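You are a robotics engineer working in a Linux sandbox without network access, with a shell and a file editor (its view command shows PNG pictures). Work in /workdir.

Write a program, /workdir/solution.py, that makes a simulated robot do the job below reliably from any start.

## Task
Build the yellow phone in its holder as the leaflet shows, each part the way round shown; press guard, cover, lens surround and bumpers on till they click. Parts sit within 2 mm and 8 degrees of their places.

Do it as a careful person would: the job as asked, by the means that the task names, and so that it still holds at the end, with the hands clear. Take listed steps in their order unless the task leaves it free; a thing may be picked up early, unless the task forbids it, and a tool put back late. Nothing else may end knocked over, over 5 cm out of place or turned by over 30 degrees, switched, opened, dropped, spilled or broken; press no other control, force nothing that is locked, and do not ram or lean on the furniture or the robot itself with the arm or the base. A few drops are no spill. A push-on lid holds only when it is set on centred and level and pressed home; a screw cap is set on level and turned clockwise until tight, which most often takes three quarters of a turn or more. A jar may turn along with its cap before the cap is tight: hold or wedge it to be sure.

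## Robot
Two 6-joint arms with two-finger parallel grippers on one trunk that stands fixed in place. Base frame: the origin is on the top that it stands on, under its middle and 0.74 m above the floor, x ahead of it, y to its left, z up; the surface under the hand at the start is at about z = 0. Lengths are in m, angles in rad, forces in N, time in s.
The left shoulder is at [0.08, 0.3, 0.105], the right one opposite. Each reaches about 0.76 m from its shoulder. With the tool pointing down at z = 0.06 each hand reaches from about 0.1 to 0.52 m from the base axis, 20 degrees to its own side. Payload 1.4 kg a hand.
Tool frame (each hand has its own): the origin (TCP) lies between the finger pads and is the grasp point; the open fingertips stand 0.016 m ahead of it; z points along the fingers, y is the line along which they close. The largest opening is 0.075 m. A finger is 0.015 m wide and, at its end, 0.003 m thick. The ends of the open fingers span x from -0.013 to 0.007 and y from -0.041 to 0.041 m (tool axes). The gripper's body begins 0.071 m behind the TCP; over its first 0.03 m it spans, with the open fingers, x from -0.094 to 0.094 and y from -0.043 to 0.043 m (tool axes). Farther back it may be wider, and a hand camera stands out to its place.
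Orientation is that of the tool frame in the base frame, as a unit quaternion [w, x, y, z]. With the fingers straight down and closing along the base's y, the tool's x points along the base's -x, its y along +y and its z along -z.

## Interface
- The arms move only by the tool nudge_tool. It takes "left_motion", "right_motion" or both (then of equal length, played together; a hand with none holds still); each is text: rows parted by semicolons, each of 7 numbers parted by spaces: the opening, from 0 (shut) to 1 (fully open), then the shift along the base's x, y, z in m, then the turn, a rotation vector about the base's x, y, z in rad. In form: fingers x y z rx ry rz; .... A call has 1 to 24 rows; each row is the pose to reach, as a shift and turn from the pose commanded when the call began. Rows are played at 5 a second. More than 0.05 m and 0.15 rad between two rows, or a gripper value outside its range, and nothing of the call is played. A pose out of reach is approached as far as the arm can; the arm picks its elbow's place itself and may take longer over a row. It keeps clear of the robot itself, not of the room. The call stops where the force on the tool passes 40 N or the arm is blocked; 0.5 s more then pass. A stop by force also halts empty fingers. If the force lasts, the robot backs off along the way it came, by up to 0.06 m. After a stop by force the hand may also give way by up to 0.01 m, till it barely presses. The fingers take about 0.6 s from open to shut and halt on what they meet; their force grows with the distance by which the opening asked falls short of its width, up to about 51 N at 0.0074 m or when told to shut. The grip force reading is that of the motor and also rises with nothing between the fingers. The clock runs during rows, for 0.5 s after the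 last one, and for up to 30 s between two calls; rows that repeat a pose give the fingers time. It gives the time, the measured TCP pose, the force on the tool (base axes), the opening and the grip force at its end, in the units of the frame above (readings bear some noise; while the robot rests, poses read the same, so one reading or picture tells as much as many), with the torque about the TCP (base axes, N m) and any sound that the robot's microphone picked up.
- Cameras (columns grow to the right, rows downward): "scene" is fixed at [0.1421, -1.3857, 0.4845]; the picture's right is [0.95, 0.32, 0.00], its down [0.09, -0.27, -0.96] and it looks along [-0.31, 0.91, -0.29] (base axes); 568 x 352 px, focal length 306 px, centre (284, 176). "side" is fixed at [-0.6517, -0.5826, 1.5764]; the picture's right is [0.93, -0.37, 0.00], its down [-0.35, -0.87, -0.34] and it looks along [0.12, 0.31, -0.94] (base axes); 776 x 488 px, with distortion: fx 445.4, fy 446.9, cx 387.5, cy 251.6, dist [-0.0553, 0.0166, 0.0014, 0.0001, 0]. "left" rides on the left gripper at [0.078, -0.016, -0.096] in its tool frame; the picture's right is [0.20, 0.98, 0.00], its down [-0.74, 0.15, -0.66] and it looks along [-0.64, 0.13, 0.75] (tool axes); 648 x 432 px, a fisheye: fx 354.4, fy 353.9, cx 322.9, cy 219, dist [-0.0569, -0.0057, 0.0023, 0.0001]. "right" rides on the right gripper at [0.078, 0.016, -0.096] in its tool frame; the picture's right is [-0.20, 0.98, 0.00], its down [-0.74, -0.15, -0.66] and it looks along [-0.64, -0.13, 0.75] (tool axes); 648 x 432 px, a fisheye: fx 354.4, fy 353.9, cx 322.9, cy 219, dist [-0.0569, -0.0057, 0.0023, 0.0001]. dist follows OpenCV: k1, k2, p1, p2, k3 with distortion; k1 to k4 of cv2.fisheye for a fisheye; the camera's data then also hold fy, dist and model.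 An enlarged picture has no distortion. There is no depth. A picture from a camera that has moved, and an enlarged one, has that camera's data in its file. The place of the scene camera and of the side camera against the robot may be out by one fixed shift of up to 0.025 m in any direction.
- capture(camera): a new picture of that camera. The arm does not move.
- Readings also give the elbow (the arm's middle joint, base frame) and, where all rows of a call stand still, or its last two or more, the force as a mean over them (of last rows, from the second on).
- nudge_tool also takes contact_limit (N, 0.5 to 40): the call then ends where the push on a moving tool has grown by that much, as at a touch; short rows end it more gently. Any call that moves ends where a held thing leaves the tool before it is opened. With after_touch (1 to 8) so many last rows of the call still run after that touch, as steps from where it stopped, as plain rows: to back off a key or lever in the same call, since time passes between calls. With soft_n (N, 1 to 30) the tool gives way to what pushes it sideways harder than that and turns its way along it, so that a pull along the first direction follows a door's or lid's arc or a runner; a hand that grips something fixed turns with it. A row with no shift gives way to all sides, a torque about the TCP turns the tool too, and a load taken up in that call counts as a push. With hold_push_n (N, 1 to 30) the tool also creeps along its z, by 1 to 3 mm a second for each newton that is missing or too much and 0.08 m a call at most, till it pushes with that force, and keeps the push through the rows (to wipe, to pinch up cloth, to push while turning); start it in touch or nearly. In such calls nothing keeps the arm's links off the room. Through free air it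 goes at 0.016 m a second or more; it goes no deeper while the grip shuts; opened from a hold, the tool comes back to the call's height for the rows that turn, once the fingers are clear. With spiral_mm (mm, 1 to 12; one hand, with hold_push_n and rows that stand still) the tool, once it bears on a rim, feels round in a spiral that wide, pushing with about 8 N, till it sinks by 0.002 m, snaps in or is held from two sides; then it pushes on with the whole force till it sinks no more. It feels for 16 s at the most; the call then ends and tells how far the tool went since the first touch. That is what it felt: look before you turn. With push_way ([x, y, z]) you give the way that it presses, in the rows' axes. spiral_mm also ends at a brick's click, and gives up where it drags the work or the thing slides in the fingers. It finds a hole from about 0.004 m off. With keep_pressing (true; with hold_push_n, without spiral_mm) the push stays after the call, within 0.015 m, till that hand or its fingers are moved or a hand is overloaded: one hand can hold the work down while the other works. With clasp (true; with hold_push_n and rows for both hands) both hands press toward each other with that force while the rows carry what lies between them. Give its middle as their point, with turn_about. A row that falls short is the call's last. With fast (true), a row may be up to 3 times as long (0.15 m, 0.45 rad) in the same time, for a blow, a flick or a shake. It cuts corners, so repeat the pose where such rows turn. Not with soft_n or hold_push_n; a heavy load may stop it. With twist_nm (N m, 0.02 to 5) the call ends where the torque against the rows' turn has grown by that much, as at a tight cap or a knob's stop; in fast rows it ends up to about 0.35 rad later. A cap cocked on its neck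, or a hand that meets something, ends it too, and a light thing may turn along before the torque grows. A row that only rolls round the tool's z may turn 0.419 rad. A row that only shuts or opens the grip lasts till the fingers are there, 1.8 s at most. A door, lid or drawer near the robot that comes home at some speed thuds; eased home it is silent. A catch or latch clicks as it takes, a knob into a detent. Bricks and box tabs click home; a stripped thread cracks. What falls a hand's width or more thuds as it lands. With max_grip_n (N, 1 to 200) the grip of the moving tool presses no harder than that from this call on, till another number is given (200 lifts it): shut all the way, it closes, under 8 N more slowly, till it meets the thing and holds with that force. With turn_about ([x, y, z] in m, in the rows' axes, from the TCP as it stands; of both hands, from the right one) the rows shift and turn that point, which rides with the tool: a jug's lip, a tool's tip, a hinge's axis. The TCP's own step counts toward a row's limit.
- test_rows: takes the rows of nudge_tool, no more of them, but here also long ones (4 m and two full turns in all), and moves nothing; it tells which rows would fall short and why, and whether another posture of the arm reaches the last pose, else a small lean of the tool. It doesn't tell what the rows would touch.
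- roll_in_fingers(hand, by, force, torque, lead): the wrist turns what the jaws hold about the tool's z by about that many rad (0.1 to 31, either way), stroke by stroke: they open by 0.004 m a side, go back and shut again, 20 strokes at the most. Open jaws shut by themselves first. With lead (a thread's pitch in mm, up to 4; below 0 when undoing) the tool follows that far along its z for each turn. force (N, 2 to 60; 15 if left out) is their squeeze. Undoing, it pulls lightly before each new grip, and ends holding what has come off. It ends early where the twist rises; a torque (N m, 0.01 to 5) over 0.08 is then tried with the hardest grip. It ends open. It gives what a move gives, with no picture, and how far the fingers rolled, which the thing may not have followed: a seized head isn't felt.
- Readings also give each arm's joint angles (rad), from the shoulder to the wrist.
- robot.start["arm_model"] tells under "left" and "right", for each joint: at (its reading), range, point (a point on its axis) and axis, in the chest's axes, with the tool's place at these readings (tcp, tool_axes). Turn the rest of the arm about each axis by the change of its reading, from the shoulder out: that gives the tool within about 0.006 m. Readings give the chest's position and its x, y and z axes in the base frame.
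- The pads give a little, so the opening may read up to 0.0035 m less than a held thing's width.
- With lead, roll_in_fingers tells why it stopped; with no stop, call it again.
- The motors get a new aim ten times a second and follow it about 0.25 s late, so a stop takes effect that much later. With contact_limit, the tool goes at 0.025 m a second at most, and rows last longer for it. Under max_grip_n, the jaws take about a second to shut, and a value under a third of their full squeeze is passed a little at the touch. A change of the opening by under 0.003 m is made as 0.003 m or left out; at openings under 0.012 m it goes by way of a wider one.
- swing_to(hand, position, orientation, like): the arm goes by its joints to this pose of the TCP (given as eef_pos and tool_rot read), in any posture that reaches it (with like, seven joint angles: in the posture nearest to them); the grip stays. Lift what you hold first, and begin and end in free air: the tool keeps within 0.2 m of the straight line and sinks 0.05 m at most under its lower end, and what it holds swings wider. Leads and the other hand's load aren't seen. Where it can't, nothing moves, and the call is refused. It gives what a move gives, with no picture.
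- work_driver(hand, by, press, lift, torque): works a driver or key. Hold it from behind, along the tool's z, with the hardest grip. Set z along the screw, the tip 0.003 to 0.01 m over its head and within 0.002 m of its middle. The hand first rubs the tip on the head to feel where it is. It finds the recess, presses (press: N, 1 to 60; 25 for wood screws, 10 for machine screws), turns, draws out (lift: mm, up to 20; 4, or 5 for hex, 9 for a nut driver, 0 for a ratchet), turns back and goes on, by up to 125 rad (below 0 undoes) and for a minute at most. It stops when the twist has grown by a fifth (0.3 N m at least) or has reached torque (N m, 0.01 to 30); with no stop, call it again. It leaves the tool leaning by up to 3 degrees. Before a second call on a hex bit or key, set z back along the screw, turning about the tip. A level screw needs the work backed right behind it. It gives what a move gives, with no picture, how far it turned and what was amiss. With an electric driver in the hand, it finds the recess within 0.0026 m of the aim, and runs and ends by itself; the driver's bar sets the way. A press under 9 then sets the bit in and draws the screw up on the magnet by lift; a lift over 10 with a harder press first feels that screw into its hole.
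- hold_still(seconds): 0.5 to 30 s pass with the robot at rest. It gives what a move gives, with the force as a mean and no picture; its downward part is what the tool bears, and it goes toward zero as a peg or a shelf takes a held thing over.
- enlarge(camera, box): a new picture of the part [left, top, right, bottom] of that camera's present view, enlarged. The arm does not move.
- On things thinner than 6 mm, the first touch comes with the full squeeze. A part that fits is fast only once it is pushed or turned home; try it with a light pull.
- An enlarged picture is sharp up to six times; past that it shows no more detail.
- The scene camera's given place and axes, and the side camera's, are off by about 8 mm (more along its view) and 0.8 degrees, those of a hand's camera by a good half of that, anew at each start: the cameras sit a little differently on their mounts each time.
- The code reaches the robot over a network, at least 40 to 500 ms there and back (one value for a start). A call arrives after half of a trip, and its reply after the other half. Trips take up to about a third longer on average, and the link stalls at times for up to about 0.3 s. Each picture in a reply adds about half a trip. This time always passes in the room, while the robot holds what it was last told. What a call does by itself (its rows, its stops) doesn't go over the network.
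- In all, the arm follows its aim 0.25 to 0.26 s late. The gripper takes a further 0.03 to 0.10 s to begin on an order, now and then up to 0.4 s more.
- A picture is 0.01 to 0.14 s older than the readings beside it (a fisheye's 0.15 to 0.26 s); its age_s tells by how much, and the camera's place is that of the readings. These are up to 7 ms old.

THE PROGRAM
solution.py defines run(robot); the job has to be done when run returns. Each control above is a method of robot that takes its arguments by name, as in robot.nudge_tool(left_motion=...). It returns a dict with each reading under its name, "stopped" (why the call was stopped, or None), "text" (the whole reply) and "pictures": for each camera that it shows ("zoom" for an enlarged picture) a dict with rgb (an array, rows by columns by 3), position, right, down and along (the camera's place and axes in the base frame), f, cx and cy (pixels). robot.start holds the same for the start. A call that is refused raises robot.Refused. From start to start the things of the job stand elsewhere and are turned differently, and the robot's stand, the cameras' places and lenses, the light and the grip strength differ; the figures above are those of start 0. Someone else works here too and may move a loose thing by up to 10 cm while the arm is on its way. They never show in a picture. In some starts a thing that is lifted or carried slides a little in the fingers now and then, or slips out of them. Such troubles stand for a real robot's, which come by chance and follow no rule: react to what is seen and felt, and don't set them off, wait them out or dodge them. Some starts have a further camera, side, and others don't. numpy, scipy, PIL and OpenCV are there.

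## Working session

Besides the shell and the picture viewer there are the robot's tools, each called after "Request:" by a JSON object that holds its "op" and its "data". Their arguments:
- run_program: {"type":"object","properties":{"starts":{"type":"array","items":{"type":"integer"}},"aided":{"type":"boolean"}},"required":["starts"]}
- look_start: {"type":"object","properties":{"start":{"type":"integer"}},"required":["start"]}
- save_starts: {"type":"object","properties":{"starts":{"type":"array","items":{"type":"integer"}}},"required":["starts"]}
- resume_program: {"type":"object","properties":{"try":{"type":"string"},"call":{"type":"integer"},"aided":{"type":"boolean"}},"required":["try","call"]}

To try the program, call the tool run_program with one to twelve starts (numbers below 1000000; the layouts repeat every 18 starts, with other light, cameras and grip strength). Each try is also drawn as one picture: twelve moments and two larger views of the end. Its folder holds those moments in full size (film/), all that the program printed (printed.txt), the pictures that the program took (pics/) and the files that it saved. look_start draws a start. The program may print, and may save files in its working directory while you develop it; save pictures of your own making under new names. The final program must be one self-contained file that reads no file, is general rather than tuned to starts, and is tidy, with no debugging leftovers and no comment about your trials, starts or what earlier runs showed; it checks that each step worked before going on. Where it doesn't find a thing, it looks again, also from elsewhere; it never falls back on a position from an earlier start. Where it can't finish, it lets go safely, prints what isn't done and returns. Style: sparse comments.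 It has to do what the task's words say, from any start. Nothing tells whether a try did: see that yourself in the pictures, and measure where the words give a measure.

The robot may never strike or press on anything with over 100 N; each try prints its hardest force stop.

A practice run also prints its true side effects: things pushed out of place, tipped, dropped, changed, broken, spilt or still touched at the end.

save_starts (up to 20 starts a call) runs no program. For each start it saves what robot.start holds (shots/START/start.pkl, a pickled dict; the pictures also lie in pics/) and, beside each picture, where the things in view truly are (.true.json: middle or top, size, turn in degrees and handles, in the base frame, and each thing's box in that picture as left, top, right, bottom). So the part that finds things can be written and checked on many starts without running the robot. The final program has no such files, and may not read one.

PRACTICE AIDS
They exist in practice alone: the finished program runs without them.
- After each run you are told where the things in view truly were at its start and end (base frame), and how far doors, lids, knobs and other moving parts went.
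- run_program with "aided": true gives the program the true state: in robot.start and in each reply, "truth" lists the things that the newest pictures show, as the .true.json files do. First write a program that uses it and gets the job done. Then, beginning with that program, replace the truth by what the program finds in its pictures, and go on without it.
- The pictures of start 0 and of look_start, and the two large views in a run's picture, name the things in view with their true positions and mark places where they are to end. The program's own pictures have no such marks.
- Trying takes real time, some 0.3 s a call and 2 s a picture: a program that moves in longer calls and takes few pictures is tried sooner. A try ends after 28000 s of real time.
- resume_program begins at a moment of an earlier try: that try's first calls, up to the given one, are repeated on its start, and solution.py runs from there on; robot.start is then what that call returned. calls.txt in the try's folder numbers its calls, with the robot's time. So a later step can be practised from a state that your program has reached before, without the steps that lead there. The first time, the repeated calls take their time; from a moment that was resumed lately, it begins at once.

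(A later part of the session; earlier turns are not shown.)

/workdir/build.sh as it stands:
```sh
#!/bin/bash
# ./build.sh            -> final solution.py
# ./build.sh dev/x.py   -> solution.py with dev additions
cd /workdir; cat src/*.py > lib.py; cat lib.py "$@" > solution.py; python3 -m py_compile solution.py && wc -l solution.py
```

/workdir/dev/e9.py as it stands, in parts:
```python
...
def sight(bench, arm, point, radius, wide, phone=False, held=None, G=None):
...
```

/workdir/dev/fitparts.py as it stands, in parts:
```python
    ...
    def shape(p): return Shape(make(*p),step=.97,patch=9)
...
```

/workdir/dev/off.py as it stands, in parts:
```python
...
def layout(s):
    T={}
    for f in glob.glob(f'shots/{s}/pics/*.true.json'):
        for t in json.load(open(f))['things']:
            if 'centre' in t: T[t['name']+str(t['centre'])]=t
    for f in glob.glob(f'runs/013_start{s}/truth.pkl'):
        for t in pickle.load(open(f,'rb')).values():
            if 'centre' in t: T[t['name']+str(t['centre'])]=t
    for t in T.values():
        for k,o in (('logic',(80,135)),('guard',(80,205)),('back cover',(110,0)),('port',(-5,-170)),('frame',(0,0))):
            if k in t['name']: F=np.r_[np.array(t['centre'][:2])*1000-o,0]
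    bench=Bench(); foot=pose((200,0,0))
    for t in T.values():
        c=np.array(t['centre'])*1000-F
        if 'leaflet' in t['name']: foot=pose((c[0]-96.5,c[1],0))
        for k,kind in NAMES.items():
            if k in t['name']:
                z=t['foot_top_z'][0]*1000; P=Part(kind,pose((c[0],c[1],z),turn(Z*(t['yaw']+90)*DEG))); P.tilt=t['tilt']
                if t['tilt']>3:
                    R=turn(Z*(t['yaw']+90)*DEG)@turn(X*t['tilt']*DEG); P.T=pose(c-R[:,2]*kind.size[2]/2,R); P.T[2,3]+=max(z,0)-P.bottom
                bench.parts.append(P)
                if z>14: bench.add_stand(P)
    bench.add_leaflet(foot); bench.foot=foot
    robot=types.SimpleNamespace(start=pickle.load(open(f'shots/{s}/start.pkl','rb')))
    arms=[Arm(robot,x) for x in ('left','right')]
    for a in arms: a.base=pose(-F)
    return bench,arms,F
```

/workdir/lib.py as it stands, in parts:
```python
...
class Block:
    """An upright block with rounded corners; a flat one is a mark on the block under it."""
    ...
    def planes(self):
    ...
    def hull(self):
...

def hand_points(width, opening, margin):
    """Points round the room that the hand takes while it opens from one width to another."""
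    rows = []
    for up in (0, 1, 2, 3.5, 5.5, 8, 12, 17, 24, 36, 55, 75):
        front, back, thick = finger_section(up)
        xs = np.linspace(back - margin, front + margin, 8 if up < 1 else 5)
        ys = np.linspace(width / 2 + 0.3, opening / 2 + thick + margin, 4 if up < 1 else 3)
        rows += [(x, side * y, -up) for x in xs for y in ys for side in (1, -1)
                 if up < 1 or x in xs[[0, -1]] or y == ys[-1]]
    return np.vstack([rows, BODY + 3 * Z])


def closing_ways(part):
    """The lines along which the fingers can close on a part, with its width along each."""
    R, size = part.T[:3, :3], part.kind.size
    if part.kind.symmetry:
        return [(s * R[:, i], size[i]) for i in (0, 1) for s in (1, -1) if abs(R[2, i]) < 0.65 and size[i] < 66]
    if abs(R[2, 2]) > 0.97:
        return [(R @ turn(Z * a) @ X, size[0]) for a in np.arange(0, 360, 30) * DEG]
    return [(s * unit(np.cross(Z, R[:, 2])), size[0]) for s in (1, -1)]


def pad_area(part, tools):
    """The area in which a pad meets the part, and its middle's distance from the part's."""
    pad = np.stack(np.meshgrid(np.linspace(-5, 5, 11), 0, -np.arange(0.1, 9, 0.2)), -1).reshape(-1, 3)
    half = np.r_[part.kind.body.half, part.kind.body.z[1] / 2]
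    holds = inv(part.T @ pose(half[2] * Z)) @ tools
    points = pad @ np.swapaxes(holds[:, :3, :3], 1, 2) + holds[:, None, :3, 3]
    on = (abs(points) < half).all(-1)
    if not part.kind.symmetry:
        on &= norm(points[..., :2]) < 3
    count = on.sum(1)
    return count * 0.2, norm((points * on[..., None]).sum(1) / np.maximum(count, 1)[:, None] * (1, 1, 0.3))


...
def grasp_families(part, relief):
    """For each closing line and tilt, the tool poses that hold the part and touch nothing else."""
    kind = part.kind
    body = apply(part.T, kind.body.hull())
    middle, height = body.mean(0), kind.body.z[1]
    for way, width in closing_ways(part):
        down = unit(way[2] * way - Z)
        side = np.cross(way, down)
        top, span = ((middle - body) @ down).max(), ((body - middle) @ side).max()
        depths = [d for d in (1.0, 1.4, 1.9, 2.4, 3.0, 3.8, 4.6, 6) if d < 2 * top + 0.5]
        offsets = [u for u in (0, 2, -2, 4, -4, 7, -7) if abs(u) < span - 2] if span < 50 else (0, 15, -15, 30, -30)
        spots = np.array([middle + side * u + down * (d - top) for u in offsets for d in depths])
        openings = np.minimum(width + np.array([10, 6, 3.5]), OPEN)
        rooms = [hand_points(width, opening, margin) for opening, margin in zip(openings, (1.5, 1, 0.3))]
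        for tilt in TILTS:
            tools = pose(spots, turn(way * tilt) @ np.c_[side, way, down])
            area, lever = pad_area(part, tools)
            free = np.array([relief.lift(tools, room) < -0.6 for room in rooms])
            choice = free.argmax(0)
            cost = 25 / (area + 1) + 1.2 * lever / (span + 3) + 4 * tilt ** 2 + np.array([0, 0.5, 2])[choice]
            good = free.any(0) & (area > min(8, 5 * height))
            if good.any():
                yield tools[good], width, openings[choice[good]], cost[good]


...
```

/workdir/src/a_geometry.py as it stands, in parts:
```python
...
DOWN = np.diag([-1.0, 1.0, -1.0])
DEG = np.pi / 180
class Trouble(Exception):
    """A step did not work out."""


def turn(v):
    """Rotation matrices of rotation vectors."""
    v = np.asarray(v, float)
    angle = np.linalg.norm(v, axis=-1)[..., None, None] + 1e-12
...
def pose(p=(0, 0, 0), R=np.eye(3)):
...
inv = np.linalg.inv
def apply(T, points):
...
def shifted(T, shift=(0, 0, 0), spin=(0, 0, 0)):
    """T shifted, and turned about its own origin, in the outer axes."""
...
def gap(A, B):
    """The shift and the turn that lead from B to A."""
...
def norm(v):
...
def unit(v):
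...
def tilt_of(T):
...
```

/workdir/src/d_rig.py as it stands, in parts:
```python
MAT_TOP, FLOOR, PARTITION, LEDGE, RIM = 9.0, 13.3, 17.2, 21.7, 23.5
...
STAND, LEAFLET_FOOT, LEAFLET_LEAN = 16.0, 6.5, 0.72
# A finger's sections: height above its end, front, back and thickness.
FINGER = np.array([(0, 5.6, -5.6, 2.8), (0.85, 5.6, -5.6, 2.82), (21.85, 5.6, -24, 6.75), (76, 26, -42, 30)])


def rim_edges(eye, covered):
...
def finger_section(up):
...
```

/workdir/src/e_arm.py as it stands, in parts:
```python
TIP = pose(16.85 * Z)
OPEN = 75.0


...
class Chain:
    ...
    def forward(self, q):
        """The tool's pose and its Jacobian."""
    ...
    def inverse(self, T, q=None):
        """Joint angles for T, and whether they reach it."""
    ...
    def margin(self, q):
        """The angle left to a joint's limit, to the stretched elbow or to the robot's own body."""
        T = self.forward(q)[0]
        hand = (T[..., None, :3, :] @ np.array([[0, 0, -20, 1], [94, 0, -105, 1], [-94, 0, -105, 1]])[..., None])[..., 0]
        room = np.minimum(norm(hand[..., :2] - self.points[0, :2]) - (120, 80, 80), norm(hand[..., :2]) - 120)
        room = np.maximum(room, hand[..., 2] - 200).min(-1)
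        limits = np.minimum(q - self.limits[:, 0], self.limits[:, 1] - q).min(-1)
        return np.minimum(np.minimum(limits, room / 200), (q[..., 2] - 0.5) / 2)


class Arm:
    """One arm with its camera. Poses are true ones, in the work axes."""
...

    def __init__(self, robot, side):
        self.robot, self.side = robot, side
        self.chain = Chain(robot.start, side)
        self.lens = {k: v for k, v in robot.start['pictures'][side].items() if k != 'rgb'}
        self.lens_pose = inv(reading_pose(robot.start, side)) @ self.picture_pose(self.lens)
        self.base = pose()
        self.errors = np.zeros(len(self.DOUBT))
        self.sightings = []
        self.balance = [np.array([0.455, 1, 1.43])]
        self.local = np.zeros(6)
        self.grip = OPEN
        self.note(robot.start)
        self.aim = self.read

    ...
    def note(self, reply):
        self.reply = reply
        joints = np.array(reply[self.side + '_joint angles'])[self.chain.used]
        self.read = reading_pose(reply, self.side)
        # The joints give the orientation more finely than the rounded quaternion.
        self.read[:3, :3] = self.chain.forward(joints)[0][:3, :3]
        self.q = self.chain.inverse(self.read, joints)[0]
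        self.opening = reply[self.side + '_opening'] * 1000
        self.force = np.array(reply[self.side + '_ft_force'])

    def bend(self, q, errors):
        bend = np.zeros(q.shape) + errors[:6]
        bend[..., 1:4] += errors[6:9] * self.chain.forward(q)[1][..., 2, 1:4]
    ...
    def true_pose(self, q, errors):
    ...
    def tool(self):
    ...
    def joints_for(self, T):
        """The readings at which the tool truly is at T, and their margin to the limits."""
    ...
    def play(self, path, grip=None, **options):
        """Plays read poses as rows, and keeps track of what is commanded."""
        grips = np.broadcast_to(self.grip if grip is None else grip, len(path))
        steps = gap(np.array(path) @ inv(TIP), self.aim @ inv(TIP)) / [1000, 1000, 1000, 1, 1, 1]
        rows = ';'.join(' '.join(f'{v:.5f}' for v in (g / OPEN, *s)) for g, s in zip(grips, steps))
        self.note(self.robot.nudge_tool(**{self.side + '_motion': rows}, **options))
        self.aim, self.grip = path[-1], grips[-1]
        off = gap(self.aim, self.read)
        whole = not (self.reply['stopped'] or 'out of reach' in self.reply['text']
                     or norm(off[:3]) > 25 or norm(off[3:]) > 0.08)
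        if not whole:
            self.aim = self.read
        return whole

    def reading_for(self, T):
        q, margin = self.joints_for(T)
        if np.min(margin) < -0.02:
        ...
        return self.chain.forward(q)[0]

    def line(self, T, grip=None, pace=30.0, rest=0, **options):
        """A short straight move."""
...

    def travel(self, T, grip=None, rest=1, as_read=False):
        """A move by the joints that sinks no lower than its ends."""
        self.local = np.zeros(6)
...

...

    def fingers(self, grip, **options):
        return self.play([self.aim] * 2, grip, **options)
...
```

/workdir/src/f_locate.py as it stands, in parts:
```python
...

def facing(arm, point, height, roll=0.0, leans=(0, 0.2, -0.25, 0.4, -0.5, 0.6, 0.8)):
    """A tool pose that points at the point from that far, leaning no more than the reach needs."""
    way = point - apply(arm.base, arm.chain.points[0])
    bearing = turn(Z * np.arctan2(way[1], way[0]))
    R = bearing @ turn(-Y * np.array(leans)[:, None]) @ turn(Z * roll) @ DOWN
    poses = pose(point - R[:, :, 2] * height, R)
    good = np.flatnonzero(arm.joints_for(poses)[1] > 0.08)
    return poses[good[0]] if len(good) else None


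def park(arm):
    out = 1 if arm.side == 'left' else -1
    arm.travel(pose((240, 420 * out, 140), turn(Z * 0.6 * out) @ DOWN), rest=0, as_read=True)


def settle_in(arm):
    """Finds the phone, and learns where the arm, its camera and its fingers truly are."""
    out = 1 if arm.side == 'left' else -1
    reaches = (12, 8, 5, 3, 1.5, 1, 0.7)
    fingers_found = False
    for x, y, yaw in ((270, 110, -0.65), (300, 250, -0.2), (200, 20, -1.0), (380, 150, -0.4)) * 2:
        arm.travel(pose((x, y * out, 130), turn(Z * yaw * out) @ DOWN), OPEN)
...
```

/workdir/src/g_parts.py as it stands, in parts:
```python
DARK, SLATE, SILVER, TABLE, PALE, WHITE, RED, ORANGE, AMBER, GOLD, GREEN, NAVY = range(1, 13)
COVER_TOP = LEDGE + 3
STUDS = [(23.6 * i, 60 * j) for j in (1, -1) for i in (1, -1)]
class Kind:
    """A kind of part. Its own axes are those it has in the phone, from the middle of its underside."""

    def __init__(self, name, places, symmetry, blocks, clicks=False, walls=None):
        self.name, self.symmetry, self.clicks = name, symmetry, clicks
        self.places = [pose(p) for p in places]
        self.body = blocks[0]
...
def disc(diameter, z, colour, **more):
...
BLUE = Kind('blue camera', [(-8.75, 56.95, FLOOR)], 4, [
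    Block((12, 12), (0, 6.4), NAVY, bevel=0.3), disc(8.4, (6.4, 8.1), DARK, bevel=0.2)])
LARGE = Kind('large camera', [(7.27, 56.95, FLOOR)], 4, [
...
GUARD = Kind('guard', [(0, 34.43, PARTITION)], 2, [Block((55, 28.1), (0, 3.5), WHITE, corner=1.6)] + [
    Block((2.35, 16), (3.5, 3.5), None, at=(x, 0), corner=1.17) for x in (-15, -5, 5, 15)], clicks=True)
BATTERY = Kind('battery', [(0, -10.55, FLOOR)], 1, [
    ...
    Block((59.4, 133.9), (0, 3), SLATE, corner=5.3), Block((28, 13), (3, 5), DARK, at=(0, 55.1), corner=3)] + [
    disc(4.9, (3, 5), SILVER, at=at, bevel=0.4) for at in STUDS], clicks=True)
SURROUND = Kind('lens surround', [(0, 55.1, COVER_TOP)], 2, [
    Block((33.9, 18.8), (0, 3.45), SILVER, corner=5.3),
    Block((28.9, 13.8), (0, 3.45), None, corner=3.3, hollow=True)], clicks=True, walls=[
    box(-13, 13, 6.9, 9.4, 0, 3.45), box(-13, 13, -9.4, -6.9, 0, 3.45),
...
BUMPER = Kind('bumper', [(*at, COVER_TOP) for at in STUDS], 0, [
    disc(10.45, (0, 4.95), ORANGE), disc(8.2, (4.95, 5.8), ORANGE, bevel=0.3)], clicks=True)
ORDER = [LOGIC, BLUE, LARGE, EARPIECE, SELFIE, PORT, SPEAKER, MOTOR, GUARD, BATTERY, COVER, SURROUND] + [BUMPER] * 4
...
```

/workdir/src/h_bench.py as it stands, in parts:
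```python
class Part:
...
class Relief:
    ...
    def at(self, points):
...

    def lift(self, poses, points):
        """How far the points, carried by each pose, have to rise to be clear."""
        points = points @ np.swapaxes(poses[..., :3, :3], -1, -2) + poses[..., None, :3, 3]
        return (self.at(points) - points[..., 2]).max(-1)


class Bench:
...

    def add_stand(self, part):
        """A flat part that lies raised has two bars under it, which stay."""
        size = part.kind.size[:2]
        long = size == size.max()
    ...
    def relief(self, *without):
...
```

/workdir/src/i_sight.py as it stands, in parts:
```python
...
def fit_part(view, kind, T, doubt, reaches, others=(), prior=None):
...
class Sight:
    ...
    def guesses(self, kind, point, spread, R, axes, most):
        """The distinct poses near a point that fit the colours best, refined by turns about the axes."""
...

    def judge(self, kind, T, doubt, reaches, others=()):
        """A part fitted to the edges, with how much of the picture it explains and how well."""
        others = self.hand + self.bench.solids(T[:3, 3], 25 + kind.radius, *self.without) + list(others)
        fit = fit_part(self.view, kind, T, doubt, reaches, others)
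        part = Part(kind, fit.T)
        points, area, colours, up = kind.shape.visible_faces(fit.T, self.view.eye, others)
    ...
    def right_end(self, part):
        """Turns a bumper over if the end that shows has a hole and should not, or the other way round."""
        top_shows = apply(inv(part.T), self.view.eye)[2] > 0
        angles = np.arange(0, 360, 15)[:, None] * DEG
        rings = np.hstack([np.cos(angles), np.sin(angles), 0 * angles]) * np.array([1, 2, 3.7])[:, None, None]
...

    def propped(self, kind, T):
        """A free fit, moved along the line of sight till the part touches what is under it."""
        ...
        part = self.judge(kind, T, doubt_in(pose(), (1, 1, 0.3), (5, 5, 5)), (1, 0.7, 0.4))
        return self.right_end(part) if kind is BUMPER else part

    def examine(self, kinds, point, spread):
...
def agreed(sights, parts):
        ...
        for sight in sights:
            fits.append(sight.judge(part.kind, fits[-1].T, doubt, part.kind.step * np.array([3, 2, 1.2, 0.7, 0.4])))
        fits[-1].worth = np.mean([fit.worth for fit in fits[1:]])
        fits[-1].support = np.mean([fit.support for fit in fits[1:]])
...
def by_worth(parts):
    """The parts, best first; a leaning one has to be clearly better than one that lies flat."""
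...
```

```bash
cd /workdir && python3 - <<'E'
s=open('src/g_parts.py').read()
s=s.replace("Block((12, 12), (0, 6.4), NAVY, bevel=0.3), disc(8.4, (6.4, 8.1), DARK, bevel=0.2)","Block((12, 12), (0, 6.05), NAVY, bevel=0.3), disc(8.4, (6.05, 7.8), DARK, bevel=0.2)")
open('src/g_parts.py','w').write(s)

s=open('src/d_rig.py').read()
s=s.replace('''FINGER = np.array([(0, 5.6, -5.6, 2.8), (0.85, 5.6, -5.6, 2.82), (21.85, 5.6, -24, 6.75), (76, 26, -42, 30)])
''','''FINGER = np.array([(0, 5.6, -5.6, 2.8), (0.85, 5.6, -5.6, 2.82), (21.85, 5.6, -24, 6.75), (76, 26, -42, 30)])
PALM = np.array([(x, y, -up) for x in np.linspace(-94, 94, 9) for y in (-43, 0, 43) for up in (84, 117)])
''')
s+='''

def hand_points(width, opening, margin):
    """Points round the room that the hand takes while it opens from one width to another."""
    rows = []
    for up in (0, 1, 2, 3.5, 5.5, 8, 12, 17, 24, 36, 55, 75):
        front, back, thick = finger_section(up)
        xs = np.linspace(back - margin, front + margin, 8 if up < 1 else 5)
        ys = np.linspace(width / 2 + 0.3, opening / 2 + thick + margin, 4 if up < 1 else 3)
        rows += [(x, side * y, -up) for x in xs for y in ys for side in (1, -1)
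                 if up < 1 or x in xs[[0, -1]] or y == ys[-1]]
    return np.vstack([rows, PALM])
'''
open('src/d_rig.py','w').write(s)

s=open('src/e_arm.py').read()
s=s.replace("OPEN = 75.0\n","OPEN, CRUISE = 75.0, 42.0\n")
s=s.replace('''        room = np.minimum(norm(hand[..., :2] - self.points[0, :2]) - (120, 80, 80), norm(hand[..., :2]) - 120)
''','''        own, trunk, other = (norm(hand[..., :2] - self.points[0, :2] * (k * k, k)) for k in (1, 0, -1))
        room = np.minimum(own - (120, 80, 80), np.minimum(trunk - 120, other - 160))
''')
s=s.replace('''    def __init__(self, robot, side):
        self.robot, self.side = robot, side
''','''    def __init__(self, robot, side, relief):
        self.robot, self.side, self.relief = robot, side, relief
''')
s=s.replace('''        self.grip = OPEN
        self.note(robot.start)
''','''        self.grip, self.load, self.parked, self.clicked = OPEN, None, False, False
        self.note(robot.start)
''')
s=s.replace('''        self.force = np.array(reply[self.side + '_ft_force'])
''','''        self.force = np.array(reply[self.side + '_ft_force'])
        self.clicked |= any('heard' in line and ('snap' in line or 'click' in line) for line in reply['text'].split('\\n'))
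''')
old=s[s.index("        self.aim, self.grip = path[-1], grips[-1]"):s.index("    def reading_for")]
s=s.replace(old,'''        whole = not (self.reply['stopped'] or 'out of reach' in self.reply['text'])
        self.aim, self.grip, self.parked = path[-1] if whole else self.read, grips[-1], False
        if self.load and self.opening < self.load.least:
            self.load = None
            raise Slipped('the part slipped out of the fingers')
        return whole

''')
old=s[s.index("    def travel(self"):s.index("    def fingers(self")]
s=s.replace(old,'''    def travel(self, T, grip=None, rest=1):
        """A move by the joints that sinks no lower than its ends and climbs over what is in the way."""
        self.local = np.zeros(6)
        outline = np.vstack([hand_points(0, self.opening, 2)[::3], PALM] + ([self.load.outline] if self.load else []))
        goal, share = self.reading_for(T), np.linspace(0, 1, 200)
        for _ in range(4):
            q0, q1 = self.chain.inverse(self.aim, self.q)[0], self.chain.inverse(goal)[0]
            q = q0 + (q1 - q0) * share[:, None]
            true = self.true_pose(q, self.errors)
            rise = true[0, 2, 3] + (true[-1, 2, 3] - true[0, 2, 3]) * share - true[:, 2, 3]
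            need = self.relief.lift(shifted(true, rise[:, None] * Z), outline, COVER_TOP + 5) + 4
            climb = np.clip((need - 200 * abs(share - share[:, None])).max(1), 0, 400 * np.minimum(share, 1 - share))
            path = shifted(self.chain.forward(q)[0], (rise + climb)[:, None] * Z)
            steps = gap(path[1:] @ inv(TIP), path[:-1] @ inv(TIP))
            length = np.r_[0, np.cumsum(np.maximum(norm(steps[:, :3]) / (30 if self.load else 42), norm(steps[:, 3:]) / 0.12))]
            n = max(int(np.ceil(length[-1])), 1)
            rows = list(path[np.searchsorted(length, length[-1] * np.arange(1, n) / n)]) + [goal] * (1 + rest)
            if self.play(rows[:24], grip) and len(rows) <= 24:
                return
        raise Trouble(f'the {self.side} hand did not get to {T[:3, 3].round()}')

    def rise(self, height, grip=None, pace=12.0):
        """Draws the hand up, keeping the fingers in their own planes."""
        way = Z - self.tool[:3, 1] * self.tool[2, 1]
        q = self.joints_for(shifted(self.tool, np.linspace(1, 0.1, 10)[:, None] * height * way / way[2]))
        self.line(self.true_pose(q[0][np.argmax(q[1] > -0.02)], self.errors), grip, pace, own=False)

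    def circle(self, T, radii, rise=0.7):
        """Goes round T at the given radii."""
        angles = np.arange(len(radii)) * np.pi / 2
        ways = np.c_[np.cos(angles), np.sin(angles), rise * np.cos(angles + 1)] * np.array(radii)[:, None]
        return self.play(list(shifted(self.reading_for(T), ways)))

    def settle(self, T, within=0.45):
        """Comes to rest at T; dying circles free the joints from their friction."""
        for _ in range(4):
            self.circle(T, np.linspace(4, 0, 16))
            miss = gap(self.aim, self.read)
            if norm(miss[:3]) < within:
                return
            self.aim = shifted(self.aim, *-miss.reshape(2, 3) / (1 + 2.25 / (miss[:3] @ miss[:3])))

''')
s=s.replace('''        q = self.joints_for(shifted(self.tool, np.linspace(1, 0.1, 10)[:, None] * height * way / way[2]))
        self.line(self.true_pose(q[0][np.argmax(q[1] > -0.02)], self.errors), grip, pace, own=False)
''','''        poses = shifted(self.tool, np.linspace(1, 0.1, 10)[:, None] * height * way / way[2])
        self.line(poses[np.argmax(self.joints_for(poses)[1] > -0.02)], grip, pace)
''')
open('src/e_arm.py','w').write(s)

s=open('src/a_geometry.py').read()
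s=s.replace('''    """A step did not work out."""
''','''    """A step did not work out."""


class Slipped(Trouble):
    """What was held has left the fingers."""
''')
open('src/a_geometry.py','w').write(s)

s=open('src/h_bench.py').read()
s=s.replace('''    def lift(self, poses, points):
        """How far the points, carried by each pose, have to rise to be clear."""
        points = points @ np.swapaxes(poses[..., :3, :3], -1, -2) + poses[..., None, :3, 3]
        return (self.at(points) - points[..., 2]).max(-1)
''','''    def lift(self, poses, points, floor=0.0):
        """How far the points, carried by each pose, have to rise to be clear."""
        points = points @ np.swapaxes(poses[..., :3, :3], -1, -2) + poses[..., None, :3, 3]
        return (np.maximum(self.at(points), floor) - points[..., 2]).max(-1)
''')
s=s.replace('''    def add_stand(self, part):
        """A flat part that lies raised has two bars under it, which stay."""
''','''    def lacks(self, kind):
        return sum(part.kind is kind for part in self.parts) < len(kind.places)

    def add(self, part):
        self.parts.append(part)
        if abs(part.T[2, 3] - STAND) < 1 and part.flat and self.fixed.at(part.middle) <= MAT_TOP and not any(
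                norm(bar.mean(0) - part.middle) < 0.7 * part.kind.radius for bar in self.stands):
            self.add_stand(part)

    def add_stand(self, part):
        """A flat part that lies raised has two bars under it, which stay."""
''')
open('src/h_bench.py','w').write(s)

s=open('src/f_locate.py').read()
old=s[s.index("def facing("):s.index("def settle_in")]
s=s.replace(old,'''def facing(arm, point, height, roll=0.0, leans=(0, 0.2, -0.25, 0.4, -0.5, 0.6, 0.8)):
    """A tool pose that points at the point from that far, leaning no more than it has to, or None."""
    way = point - apply(arm.base, arm.chain.points[0])
    bearing = turn(Z * np.arctan2(way[1], way[0]))
    R = bearing @ turn(-Y * np.array(leans)[:, None]) @ turn(Z * roll) @ DOWN
    poses = pose(point - R[:, :, 2] * height, R)
    clear = arm.relief.lift(poses, hand_points(0, OPEN, 0), COVER_TOP) < -8
    good = np.flatnonzero((arm.joints_for(poses)[1] > 0.08) & clear)
    return poses[good[0]] if len(good) else None


def park(arm):
    if not arm.parked:
        out = 1 if arm.side == 'left' else -1
        if arm.tool[2, 3] < 70:
            arm.rise(80 - arm.tool[2, 3], pace=25)
        arm.travel(arm.base @ pose((240, 420 * out, 150), turn(Z * 0.6 * out) @ DOWN), OPEN, rest=0)
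        arm.parked = True


''')
open('src/f_locate.py','w').write(s)

s=open('src/i_sight.py').read()
s=s.replace("def judge(self, kind, T, doubt, reaches, others=()):","def judge(self, kind, T, doubt, reaches, prior=None):").replace(", *self.without) + list(others)",", *self.without)").replace("fit = fit_part(self.view, kind, T, doubt, reaches, others)\n","fit = fit_part(self.view, kind, T, doubt, reaches, others, prior)\n")
s=s.replace('''        top_shows = apply(inv(part.T), self.view.eye)[2] > 0
''','''        facing = unit(self.view.eye - part.middle) @ part.T[:3, 2]
        if part.kind is not BUMPER or abs(facing) < 0.22:
            return part
        top_shows = facing > 0
''').replace("        return self.right_end(part) if kind is BUMPER else part\n","        return self.right_end(part)\n")
s=s.replace('''            fits.append(sight.judge(part.kind, fits[-1].T, doubt, part.kind.step * np.array([3, 2, 1.2, 0.7, 0.4])))
''','''            reaches = part.kind.step * np.array([3, 2, 1.2, 0.7, 0.4])
            fits.append(sight.right_end(sight.judge(part.kind, fits[-1].T, doubt, reaches)))
''')
s=s.replace('''    def propped(self, kind, T):''','''    def follow(self, part, spread, doubt, axis=Z):
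        """A part found again near its pose; it may have turned a little about the axis."""
        kind = part.kind
        turns = turn(axis * np.arange(-2, 3)[:, None] * 8 * DEG / max(kind.radius / 15, 1)) @ part.T[:3, :3]
        starts = [part.T] + [pose(middle - R @ kind.middle, R)
                             for middle, R in self.guesses(kind, part.middle, spread, turns, axis[None], 1)]
        reaches = kind.step * np.array([2, 1.2, 0.7, 0.4])
        return by_worth(self.right_end(self.judge(kind, T, doubt, reaches, part.T)) for T in starts)[0]

    def propped(self, kind, T):''')
open('src/i_sight.py','w').write(s)
E
cat > src/j_plan.py <<'E'


TILTS = np.array([0, 8, -8, 16, -16, 24, -24, 32, -32, 39, -39]) * DEG
EASY = 9.0


class Move:
    """A way to take a part to a goal. The hold is the part's pose in the tool's axes."""

    def __init__(self, arm, part, hold, width, opening, goal, cost):
        self.arm, self.part, self.hold, self.goal, self.cost = arm, part, hold, goal, cost
        self.width, self.opening, self.least, self.final = width, opening, 0.6 * width, False

    @property
    def outline(self):
        return apply(self.hold, self.part.kind.hull)

    def drop(self, relief):
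        """How far over the goal the part must be let go for the fingers to have room."""
        return max(relief.lift(self.goal @ inv(self.hold), hand_points(self.width, self.width + 2.5, 0.3)), 0)


def closing_ways(part):
    """The lines along which the fingers can close on a part, with its width along each."""
    R, size = part.T[:3, :3], part.kind.size
    if part.kind.symmetry:
        return [(s * R[:, i], size[i]) for i in (0, 1) for s in (1, -1) if abs(R[2, i]) < 0.65 and size[i] < 66]
    if abs(R[2, 2]) > 0.97:
        return [(R @ turn(Z * a) @ X, size[0]) for a in np.arange(0, 360, 30) * DEG]
    return [(s * unit(np.cross(Z, R[:, 2])), size[0]) for s in (1, -1)]


def pad_area(part, tools):
    """The area in which a pad meets the part, and its middle's distance from the part's."""
    pad = np.stack(np.meshgrid(np.linspace(-5, 5, 11), 0, -np.arange(0.1, 9, 0.2)), -1).reshape(-1, 3)
    half = np.r_[part.kind.body.half, part.kind.body.z[1] / 2]
    holds = inv(part.T @ pose(half[2] * Z)) @ tools
    points = pad @ np.swapaxes(holds[:, :3, :3], 1, 2) + holds[:, None, :3, 3]
    on = (abs(points) < half).all(-1)
    if not part.kind.symmetry:
        on &= norm(points[..., :2]) < 1.5
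    count = on.sum(1)
    return count * (0.2 if part.kind.symmetry else 0.5), norm(
        (points * on[..., None]).sum(1) / np.maximum(count, 1)[:, None] * (1, 1, 0.3))


def grasp_families(part, relief):
    """For each closing line and tilt, the tool poses that hold the part and touch nothing else."""
    kind = part.kind
    body = apply(part.T, kind.body.hull())
    middle, height = body.mean(0), kind.body.z[1]
    for way, width in closing_ways(part):
        down = unit(way[2] * way - Z)
        side = np.cross(way, down)
        top, span = ((middle - body) @ down).max(), ((body - middle) @ side).max()
        openings = np.minimum(width + np.array([10, 6, 3.5]), OPEN)
        rooms = [hand_points(width, opening, margin) for opening, margin in zip(openings, (1.5, 1, 0.3))]
        for tilt in TILTS:
            depths = [d - 5.6 * abs(np.sin(tilt)) for d in (0.75, 1.4, 1.9, 2.4, 3.0, 3.8, 4.6, 5.6, 6.8, 8, 10)
                      if d < 2 * top + 0.8 + 3 * abs(tilt)]
            offsets = (0, 15, -15, 30, -30) if span > 50 else np.array([0, 2, -2, 4, -4, 6.5, -6.5]) + 4 * tilt
            spots = np.array([middle + side * u + down * (d - top) for u in offsets for d in depths])
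            tools = pose(spots, turn(way * tilt) @ np.c_[side, way, down])
            area, lever = pad_area(part, tools)
            free = np.array([relief.lift(tools, room) < -min(0.6, height / 5) for room in rooms])
            choice = free.argmax(0)
            cost = 25 / (area + 1) + 1.2 * lever / (span + 3) + 4 * tilt ** 2 + np.array([0, 0.5, 2])[choice]
            good = free.any(0) & (area > min(8, 5 * height))
            if good.any():
                yield tools[good], width, openings[choice[good]], cost[good]


def reach_cost(arm, tools):
    margin = np.minimum(arm.joints_for(tools)[1], arm.joints_for(shifted(tools, 30 * Z))[1] + 0.02)
    return np.where(margin > 0.04, np.maximum(0.25 - margin, 0) * 5, np.inf)


def transfers(arms, part, goals, extra, relief, slack):
    """The best move to each goal that can be reached, cheapest first. Drops over slack count against it."""
    families = list(grasp_families(part, relief))
    if not families or not len(goals):
        return []
    carries = goals @ inv(part.T)
    firsts = np.array([family[0][0] for family in families])
    lasts = carries @ firsts[:, None]
    reach = np.full((len(arms),) + lasts.shape[:2], np.inf)
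    for cost, arm in zip(reach, arms):
        first = reach_cost(arm, firsts)
        rows, columns = np.nonzero(np.isfinite(first)[:, None] & (lasts[..., 2, 2] < -0.74))
        if len(rows):
            cost[rows, columns] = first[rows] + reach_cost(arm, lasts[rows, columns])
    bounds = reach.min(0) + np.array([family[3].min() for family in families])[:, None] + extra
    moves = {}
    for i, k in zip(*np.unravel_index(np.argsort(bounds, None)[:400], bounds.shape)):
        if bounds[i, k] < (moves[k].cost if k in moves else np.inf):
            tools, width, openings, costs = families[i]
            drop = np.maximum(relief.lift(carries[k] @ tools, hand_points(width, width + 2.5, 0.3)), 0)
            total = bounds[i, k] - costs.min() + costs + 0.1 * drop + 0.8 * np.maximum(drop - slack, 0)
            j = total.argmin()
            if drop[j] < slack + 7 and (k not in moves or total[j] < moves[k].cost):
                moves[k] = Move(arms[reach[:, i, k].argmin()], part, inv(tools[j]) @ part.T, width, openings[j],
                                goals[k], total[j])
    return sorted(moves.values(), key=lambda move: move.cost)


def free_spots(arms, kind, relief):
    """Roomy points of the mat: one handy for each arm and one for both."""
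    points = np.stack(np.mgrid[-170:190:2, -270:270:2, :1], -1)[:, :, 0] + MAT_TOP * Z
    room = 2 * cv2.distanceTransform((relief.at(points) == MAT_TOP).astype(np.uint8), cv2.DIST_L2, 5) - kind.radius
    awkward = [abs(norm(points - apply(arm.base, arm.chain.points[0]))  - 330) + 0.3 * norm(points) for arm in arms]
    costs = [cost + 4 * np.maximum(30 - room, 0) + 1000 * (room < 8) for cost in awkward + [np.max(awkward, 0)]]
    return np.unique([points.reshape(-1, 3)[cost.argmin()] for cost in costs], axis=0)


def resting_poses(part, up, spots, leans):
    """Poses on the mat in which the part's own direction `up` is on top, or nearly so."""
    now = part.T[2, :3]
    for lean in leans:
        top = turn(unit(np.cross(up, now)) * min(lean, np.arccos(np.clip(up @ now, -1, 1)))) @ up
        R = Rotation.align_vectors([Z], [top])[0].as_matrix()
        R = turn(Z * np.arange(0, 360, 30)[:, None] * DEG) @ R
        for spot in spots:
            centres = spot - (part.kind.hull - part.kind.middle).dot(top).min() * Z
            for T in pose(centres - R @ part.kind.middle, R):
                yield T, lean


def sides_of(part):
    """The directions of the part that can be on top when it rests, from upright to upside down."""
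    now = part.T[2, :3]
    across = [X, -X, Y, -Y] if part.kind.symmetry or abs(now[2]) > 0.97 else [unit(now * (1, 1, 0))]
    return [[Z], across * part.kind.chunky, [-Z]]


class Planner:
    """Chooses the next move for a part: to its place, or first onto the mat to turn it or take it anew."""

    def __init__(self, arms, bench, part, place):
        self.arms, self.place, self.relief = arms, place, bench.relief(part)
        self.spots = free_spots(arms, part.kind, self.relief)

    def staging(self, part, ups, leans):
        options = [option for up in ups if up @ part.T[2, :3] > -0.3
                   for option in resting_poses(part, up, self.spots, leans)]
        goals = np.array([T for T, _ in options]).reshape(-1, 4, 4)
        yaws = np.arctan2(goals[:, 1, 0], goals[:, 0, 0]) * (part.kind.symmetry or 0)
        tall = goals[:, 2, :3].dot(part.kind.size * (1, 1, 0)) ** 2 / part.kind.radius ** 2
        extra = np.array([4 * lean for _, lean in options]) + tall - (goals[:, 2, 2] > 0.9) * (np.cos(yaws) - 1) / 2
        return transfers(self.arms, part, goals, extra, self.relief, 0)

    def progress(self, part):
        """The moves that bring a part to its place or nearer to upright."""
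        rank = np.digitize(-part.T[2, 2], (-0.7, 0.7))
        if tilt_of(part.T) > 6 * DEG:
            for ups in sides_of(part)[:rank + (not part.flat)]:
                moves = [move for move in self.staging(part, ups, (0, 6 * DEG, 13 * DEG)) if move.cost < 2 * EASY]
                if moves:
                    return moves
            return []
        n = part.kind.symmetry or 12
        goals = self.place @ pose(R=turn(Z * np.arange(n)[:, None] * 2 * np.pi / n))
        moves = transfers(self.arms, part, goals, 0, self.relief, part.kind.mouth - 1)
        for move in moves:
            move.final = True
        return moves

    def plan(self, part):
        moves = self.progress(part)
        if moves and moves[0].final and moves[0].cost < EASY:
            return moves[0]
        options = [move for move in moves if not move.final][:8]
        if not options:
            sides = sum(sides_of(part), [])
            options = self.staging(part, [max(sides, key=lambda up: up @ part.T[2, :3])], (0,))[:12]
        limit = moves[0].cost - 2 if moves and moves[0].final else 1.5 * EASY
        for move in options:
            up = max(sum(sides_of(Part(part.kind, move.goal)), []), key=lambda up: up @ move.goal[2, :3])
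            level = Rotation.align_vectors([Z], [move.goal[:3, :3] @ up])[0].as_matrix()
            rest = Part(part.kind, pose(move.goal[:3, 3], level @ move.goal[:3, :3]))
            rest.T[2, 3] += MAT_TOP - rest.bottom
            if any(onward.cost < limit for onward in self.progress(rest)):
                return move
        return next(iter(moves + options), None)
E
python3 - <<'E'
s=open('/workdir/src/g_parts.py').read()
s=s.replace("def __init__(self, name, places, symmetry, blocks, clicks=False, walls=None):\n        self.name, self.symmetry, self.clicks = name, symmetry, clicks\n","def __init__(self, name, places, symmetry, blocks, mouth=PARTITION - FLOOR, clicks=False, walls=None):\n        self.name, self.symmetry, self.mouth, self.clicks = name, symmetry, mouth, clicks\n")
s=s.replace('''    """A kind of part. Its own axes are those it has in the phone, from the middle of its underside."""''','''    """A kind of part. Its own axes are those it has in the phone, from the middle of its underside.

    The mouth is the height over its place at which it meets what takes it.
    """''')
s=s.replace("for x in (-15, -5, 5, 15)], clicks=True)","for x in (-15, -5, 5, 15)], 1.5, True)").replace("for at in STUDS], clicks=True)","for at in STUDS], RIM - LEDGE, True)").replace("hollow=True)], clicks=True, walls=[","hollow=True)], 2, True, [").replace("bevel=0.3)], clicks=True)","bevel=0.3)], 2, True)")
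open('/workdir/src/g_parts.py','w').write(s)
s=open('/workdir/dev/off.py').read()
s=s.replace("Arm(robot,x)","Arm(robot,x,bench.fixed)")
open('/workdir/dev/off.py','w').write(s)
E
cat > dev/t7.py <<'E'
from off import *
for s in map(int,sys.argv[1:]):
    bench,arms,F=layout(s); out=[]; t0=time.time()
    for kind in ORDER:
        ps=[p for p in bench.parts if p.kind is kind and not p.seated]
        if not ps: out.append(kind.name[:4]+':none'); continue
        p=ps[0]; place=kind.places[sum(q.seated and q.kind is kind for q in bench.parts)]; o=kind.name[:4]+(':' if p.tilt<3 else '(%d):'%p.tilt)
        for k in range(5):
            pl=Planner(arms,bench,p,place); m=pl.plan(p)
            if not m: o+='--'; break
            o+='%s%.1f/d%.1f/t%d,%d'%(m.arm.side[0],m.cost,m.drop(pl.relief),(np.pi-tilt_of(p.T@inv(m.hold)))/DEG,(np.pi-tilt_of(m.goal@inv(m.hold)))/DEG)
            if m.final: break
            o+='>'; up=max(sum(sides_of(Part(kind,m.goal)),[]),key=lambda u:u@m.goal[2,:3])
            p.T=pose(m.goal[:3,3],Rotation.align_vectors([Z],[m.goal[:3,:3]@up])[0].as_matrix()@m.goal[:3,:3]); p.T[2,3]+=MAT_TOP-p.bottom
        out.append(o); p.T=place; p.seated=True
    print(s,F[:2],'%.0fs'%(time.time()-t0),' '.join(out),flush=True)
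E
./build.sh; (python3 dev/t7.py 0 1 6 12 &  python3 dev/t7.py 14 15 16 4; wait)
```

```text
1467 solution.py
0 [370. -10.] 7s logi:l3.8/d4.1/t0,0 blue:l1.5/d2.5/t16,16 larg:l2.3/d3.4/t0,0 earp:l4.7/d6.1/t0,0 self:l4.4/d5.3/t8,8 port:r3.5/d3.6/t0,0 loud:r5.3/d6.2/t16,16 vibr:r1.1/d2.4/t8,8 guar:l2.0/d1.1/t8,8 batt:r3.1/d4.0/t0,0 cove:r4.2/d1.9/t24,24 lens:r1.3/d0.4/t8,8 bump:l1.0/d0.0/t8,8 bump:r1.2/d0.0/t0,0 bump:r0.9/d0.0/t0,0 bump:none
1 [270.  40.] 3s logi:l3.1/d4.1/t0,0 blue:l0.8/d2.5/t0,0 larg:l2.3/d3.4/t0,0 earp:none self:l3.4/d4.7/t0,0 port:r3.5/d3.6/t0,0 loud:r3.3/d4.5/t0,0 vibr:none guar:l2.0/d1.1/t8,8 batt:r2.8/d4.0/t0,0 cove:l1.2/d0.7/t0,0 lens:r0.9/d1.0/t8,8 bump:none bump:none bump:none bump:noneTraceback (most recent call last):
  File "/workdir/dev/t7.py", line 9, in <module>
    pl=Planner(arms,bench,p,place); m=pl.plan(p)
                                      ~~~~~~~^^^
  File "/workdir/lib.py", line 1457, in plan
    sides = sum(sides_of(part), [])
                ~~~~~~~~^^^^^^
  File "/workdir/lib.py", line 1416, in sides_of
    return [[Z], across * part.kind.chunky, [-Z]]
                 ~~~~~~~^~~~~~~~~~~~~~~~~~
TypeError: can't multiply sequence by non-int of type 'numpy.bool'
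Traceback (most recent call last):
  File "/workdir/dev/t7.py", line 9, in <module>
    pl=Planner(arms,bench,p,place); m=pl.plan(p)
                                      ~~~~~~~^^^
  File "/workdir/lib.py", line 1452, in plan
    moves = self.progress(part)
  File "/workdir/lib.py", line 1439, in progress
    for ups in sides_of(part)[:rank + (not part.flat)]:
               ~~~~~~~~^^^^^^
  File "/workdir/lib.py", line 1416, in sides_of
    return [[Z], across * part.kind.chunky, [-Z]]
                 ~~~~~~~^~~~~~~~~~~~~~~~~~
TypeError: can't multiply sequence by non-int of type 'numpy.bool'
```

```bash
cd /workdir && sed -i 's/across \* part.kind.chunky,/across if part.kind.chunky else [],/' src/j_plan.py && ./build.sh; (python3 dev/t7.py 6 12 2 3 5 7 8 9 &  python3 dev/t7.py 14 15 16 4 10 11 13 17; wait)
```

```text
1467 solution.py
14 [320. -10.] 9s logi:l3.1/d4.1/t0,0 blue:l0.8/d2.5/t0,0 larg:l2.3/d3.4/t0,0 earp:l5.2/d0.0/t24,24>l4.7/d6.1/t0,0 self:l5.7/d5.9/t24,24 port:r3.5/d3.6/t0,0 loud(28):r1.3/d0.0/t8,20>r3.3/d4.5/t0,0 vibr:r0.8/d2.4/t0,0 guar:l2.0/d1.1/t8,8 batt:r1.0/d2.8/t0,0 cove:r2.4/d1.2/t8,8 lens:r0.9/d0.4/t8,8 bump:l0.9/d0.0/t0,0 bump:r0.9/d0.0/t0,0 bump:r0.9/d0.0/t0,0 bump:r0.9/d0.0/t0,0
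6 [370. -10.] 13s logi:l3.8/d4.1/t0,0 blue(90):l4.7/d0.0/t0,0>l4.5/d0.0/t39,38>l0.9/d2.5/t8,8 larg(180):l6.0/d0.0/t32,31>r5.5/d0.0/t39,38>l4.6/d0.0/t39,38>l2.5/d3.5/t8,8 earp:l5.5/d6.1/t0,0 self:l3.6/d4.7/t0,0 port:r3.5/d3.6/t0,0 loud:r5.5/d6.2/t16,16 vibr:r0.8/d2.4/t0,0 guar:l2.0/d1.1/t8,8 batt:r1.3/d2.8/t0,0 cove:r4.2/d1.9/t24,24 lens:r1.3/d0.4/t16,16 bump:r1.5/d0.0/t16,16 bump:l0.9/d0.0/t0,0 bump:r0.9/d0.0/t0,0 bump:--
15 [370.  90.] 9s logi:l3.2/d4.1/t0,0 blue(90):l4.7/d0.0/t0,0>r4.6/d0.1/t39,38>l0.8/d2.5/t0,0 larg:l2.6/d3.5/t8,8 earp:l5.1/d6.1/t0,0 self:l3.8/d4.7/t0,0 port:r4.4/d4.8/t8,8 loud:r4.7/d5.5/t8,8 vibr:l7.7/d6.1/t8,8 guar:l2.0/d1.1/t8,8 batt:l5.1/d3.8/t39,39 cove:l2.4/d1.2/t8,8 lens:r2.9/d1.3/t32,32 bump:l0.9/d0.0/t0,0 bump:l0.9/d0.0/t0,0 bump:r1.3/d0.0/t8,8 bump:r0.9/d0.0/t0,0
12 [370.  40.] 16s logi:l3.4/d4.1/t0,0 blue:l1.7/d2.5/t16,16 larg:l3.3/d3.3/t16,16 earp(90):l6.5/d0.3/t39,38>l4.7/d6.1/t0,0 self:l3.4/d4.7/t0,0 port:r3.7/d3.6/t0,0 loud:r4.0/d4.5/t0,0 vibr:l1.1/d2.4/t8,8 guar:l2.0/d1.1/t8,8 batt:r1.3/d0.0/t16,16>l1.2/d2.8/t0,0 cove:l3.5/d1.9/t16,16 lens:r2.0/d1.3/t24,24 bump:l0.9/d0.0/t0,0 bump(90):r2.7/d0.0/t0,0>l4.9/d0.6/t39,38>l0.9/d0.0/t0,0 bump:r1.2/d0.0/t0,0 bump(180):r6.2/d0.2/t38,38>l4.9/d0.6/t39,38>l0.9/d0.0/t0,0
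16 [ 370. -110.] 12s logi:l5.7/d5.2/t16,16 blue(180):r5.6/d0.0/t39,38>l4.4/d0.1/t39,38>r0.8/d2.5/t0,0 larg(54):r5.6/d0.0/t16,20>r4.6/d0.0/t39,38>r2.3/d3.4/t0,0 earp:r4.7/d6.1/t0,0 self:l5.4/d5.8/t16,16 port:r3.5/d3.6/t0,0 loud:r3.3/d4.5/t0,0 vibr:r0.8/d2.4/t0,0 guar:l3.0/d0.8/t24,24 batt:r1.0/d2.8/t0,0 cove:r2.2/d0.7/t0,0 lens:r0.9/d0.4/t8,8 bump:r1.0/d0.0/t8,8 bump:r0.9/d0.0/t0,0 bump:r2.0/d0.0/t8,8 bump:--
4 [320.  40.] 5s logi:l3.1/d4.1/t0,0 blue:l0.8/d2.5/t0,0 larg:l2.9/d3.9/t0,0 earp:l4.7/d6.1/t0,0 self:l4.8/d5.3/t8,8 port:r3.5/d3.6/t0,0 loud:r3.3/d4.5/t0,0 vibr:none guar:l2.0/d1.1/t8,8 batt:r3.9/d5.0/t8,8 cove:l1.9/d1.2/t8,8 lens:r1.3/d0.4/t16,16 bump:none bump:none bump:none bump:none
2 [370. -10.] 9s logi:l3.8/d4.1/t0,0 blue:l0.8/d2.5/t0,0 larg:l3.5/d3.3/t24,24 earp:none self:l3.6/d4.7/t0,0 port:r3.5/d3.6/t0,0 loud:r3.3/d4.5/t0,0 vibr:none guar:l2.0/d1.1/t8,8 batt:r3.1/d4.0/t0,0 cove:r4.2/d1.9/t24,24 lens:r1.3/d0.4/t16,16 bump:l1.0/d0.0/t8,8 bump:r1.3/d0.0/t0,0 bump:r0.9/d0.0/t0,0 bump:none
10 [270. -60.] 4s logi:l3.1/d4.1/t0,0 blue:r0.9/d2.5/t8,8 larg:l2.3/d3.4/t0,0 earp:none self:l3.4/d4.7/t0,0 port:r3.5/d3.6/t0,0 loud:r3.3/d4.5/t0,0 vibr:none guar:l2.2/d1.1/t8,8 batt:r1.0/d2.8/t0,0 cove:r1.2/d0.7/t0,0 lens:r0.9/d1.0/t8,8 bump:none bump:none bump:none bump:none
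3 [370. -60.] 7s logi:l4.1/d4.6/t8,8 blue:l0.9/d2.5/t8,8 larg:l2.5/d3.5/t8,8 earp:none self:l5.1/d5.8/t16,16 port:r3.5/d3.6/t0,0 loud:r5.1/d6.2/t16,16 vibr:r1.1/d2.4/t8,8 guar:l2.0/d1.1/t8,8 batt:r1.4/d2.8/t8,8 cove:r2.9/d1.2/t8,8 lens:r0.9/d0.4/t8,8 bump:r1.1/d0.3/t0,0 bump:r0.9/d0.0/t0,0 bump:r0.9/d0.0/t0,0 bump:none
11 [370. -10.] 9s logi:l3.8/d4.1/t0,0 blue:r3.6/d1.8/t32,32 larg:l3.8/d3.3/t24,24 earp:r5.5/d7.1/t8,8 self:l3.6/d4.7/t0,0 port:r3.5/d3.6/t0,0 loud:r3.3/d4.5/t0,0 vibr:r0.8/d2.4/t0,0 guar:l2.0/d1.1/t8,8 batt:r2.1/d2.9/t16,16 cove:r4.2/d1.9/t24,24 lens:r1.3/d0.4/t16,16 bump:r1.5/d0.0/t16,16 bump:r1.3/d0.0/t0,0 bump:r0.9/d0.0/t0,0 bump:none
5 [370. -10.] 9s logi:l3.8/d4.1/t0,0 blue:l0.9/d2.5/t0,0 larg:l2.4/d3.4/t0,0 earp:none self:l3.6/d4.7/t0,0 port:r3.5/d3.6/t0,0 loud:r4.9/d5.5/t8,8 vibr:r1.1/d2.4/t8,8 guar:l2.0/d1.1/t8,8 batt:r1.3/d2.8/t0,0 cove:r4.2/d1.9/t24,24 lens:r1.3/d0.4/t16,16 bump:l1.0/d0.0/t8,8 bump:r1.3/d0.0/t0,0 bump:r0.9/d0.0/t0,0 bump:none
13 [370. -10.] 7s logi:l3.8/d4.1/t0,0 blue:l1.2/d2.5/t0,0 larg:l2.7/d3.2/t16,16 earp:none self:l5.3/d5.2/t8,8 port:r3.5/d3.6/t0,0 loud:r3.3/d4.5/t0,0 vibr:r0.8/d2.4/t0,0 guar:l2.0/d1.1/t8,8 batt:r1.4/d2.8/t8,8 cove:r4.2/d1.9/t24,24 lens:r1.3/d0.4/t16,16 bump:l1.3/d0.0/t8,8 bump:r1.3/d0.0/t0,0 bump:r0.9/d0.0/t0,0 bump:none
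17 [370.  90.] 4s logi:l3.2/d4.1/t0,0 blue:l0.8/d2.5/t0,0 larg:none earp:none self:l3.6/d4.7/t0,0 port:r4.5/d4.8/t8,8 loud:r4.7/d5.5/t8,8 vibr:none guar:l0.8/d0.3/t0,0 batt:r3.0/d2.9/t24,24 cove:l2.4/d1.2/t8,8 lens:r2.9/d1.3/t32,32 bump:l2.1/d0.0/t16,16 bump:none bump:none bump:none
7 [370.  90.] 7s logi:l3.2/d4.1/t0,0 blue:none larg:l0.8/d2.7/t0,0 earp:l4.7/d6.1/t0,0 self:l3.9/d4.7/t0,0 port:r4.4/d4.8/t8,8 loud:r4.7/d5.5/t8,8 vibr:l0.8/d2.4/t0,0 guar:l1.0/d0.4/t0,0 batt:r2.5/d2.9/t16,16 cove:l2.4/d1.2/t8,8 lens:r2.9/d1.3/t32,32 bump:l1.0/d0.0/t0,0 bump:l1.3/d0.5/t8,8 bump:r1.3/d0.0/t8,8 bump:none
8 [320.  90.] 3s logi:l3.1/d4.1/t0,0 blue:l1.3/d2.5/t16,16 larg:l2.8/d4.0/t8,8 earp:none self:l3.4/d4.7/t0,0 port:r3.8/d3.6/t0,0 loud:l3.4/d4.5/t0,0 vibr:none guar:l2.0/d1.1/t8,8 batt:r1.6/d2.8/t8,8 cove:l1.4/d0.7/t0,0 lens:r2.1/d1.3/t24,24 bump:none bump:none bump:none bump:none
9 [370. -60.] 5s logi:l4.1/d4.6/t8,8 blue:l0.9/d2.5/t8,8 larg:l2.5/d3.5/t8,8 earp:l5.0/d6.1/t0,0 self:none port:r3.5/d3.6/t0,0 loud:r3.3/d4.5/t0,0 vibr:none guar:l2.0/d1.1/t8,8 batt:r1.4/d2.8/t8,8 cove:r2.9/d1.2/t8,8 lens:r0.9/d0.4/t8,8 bump:r1.1/d0.3/t0,0 bump:r0.9/d0.0/t0,0 bump:none bump:none
```

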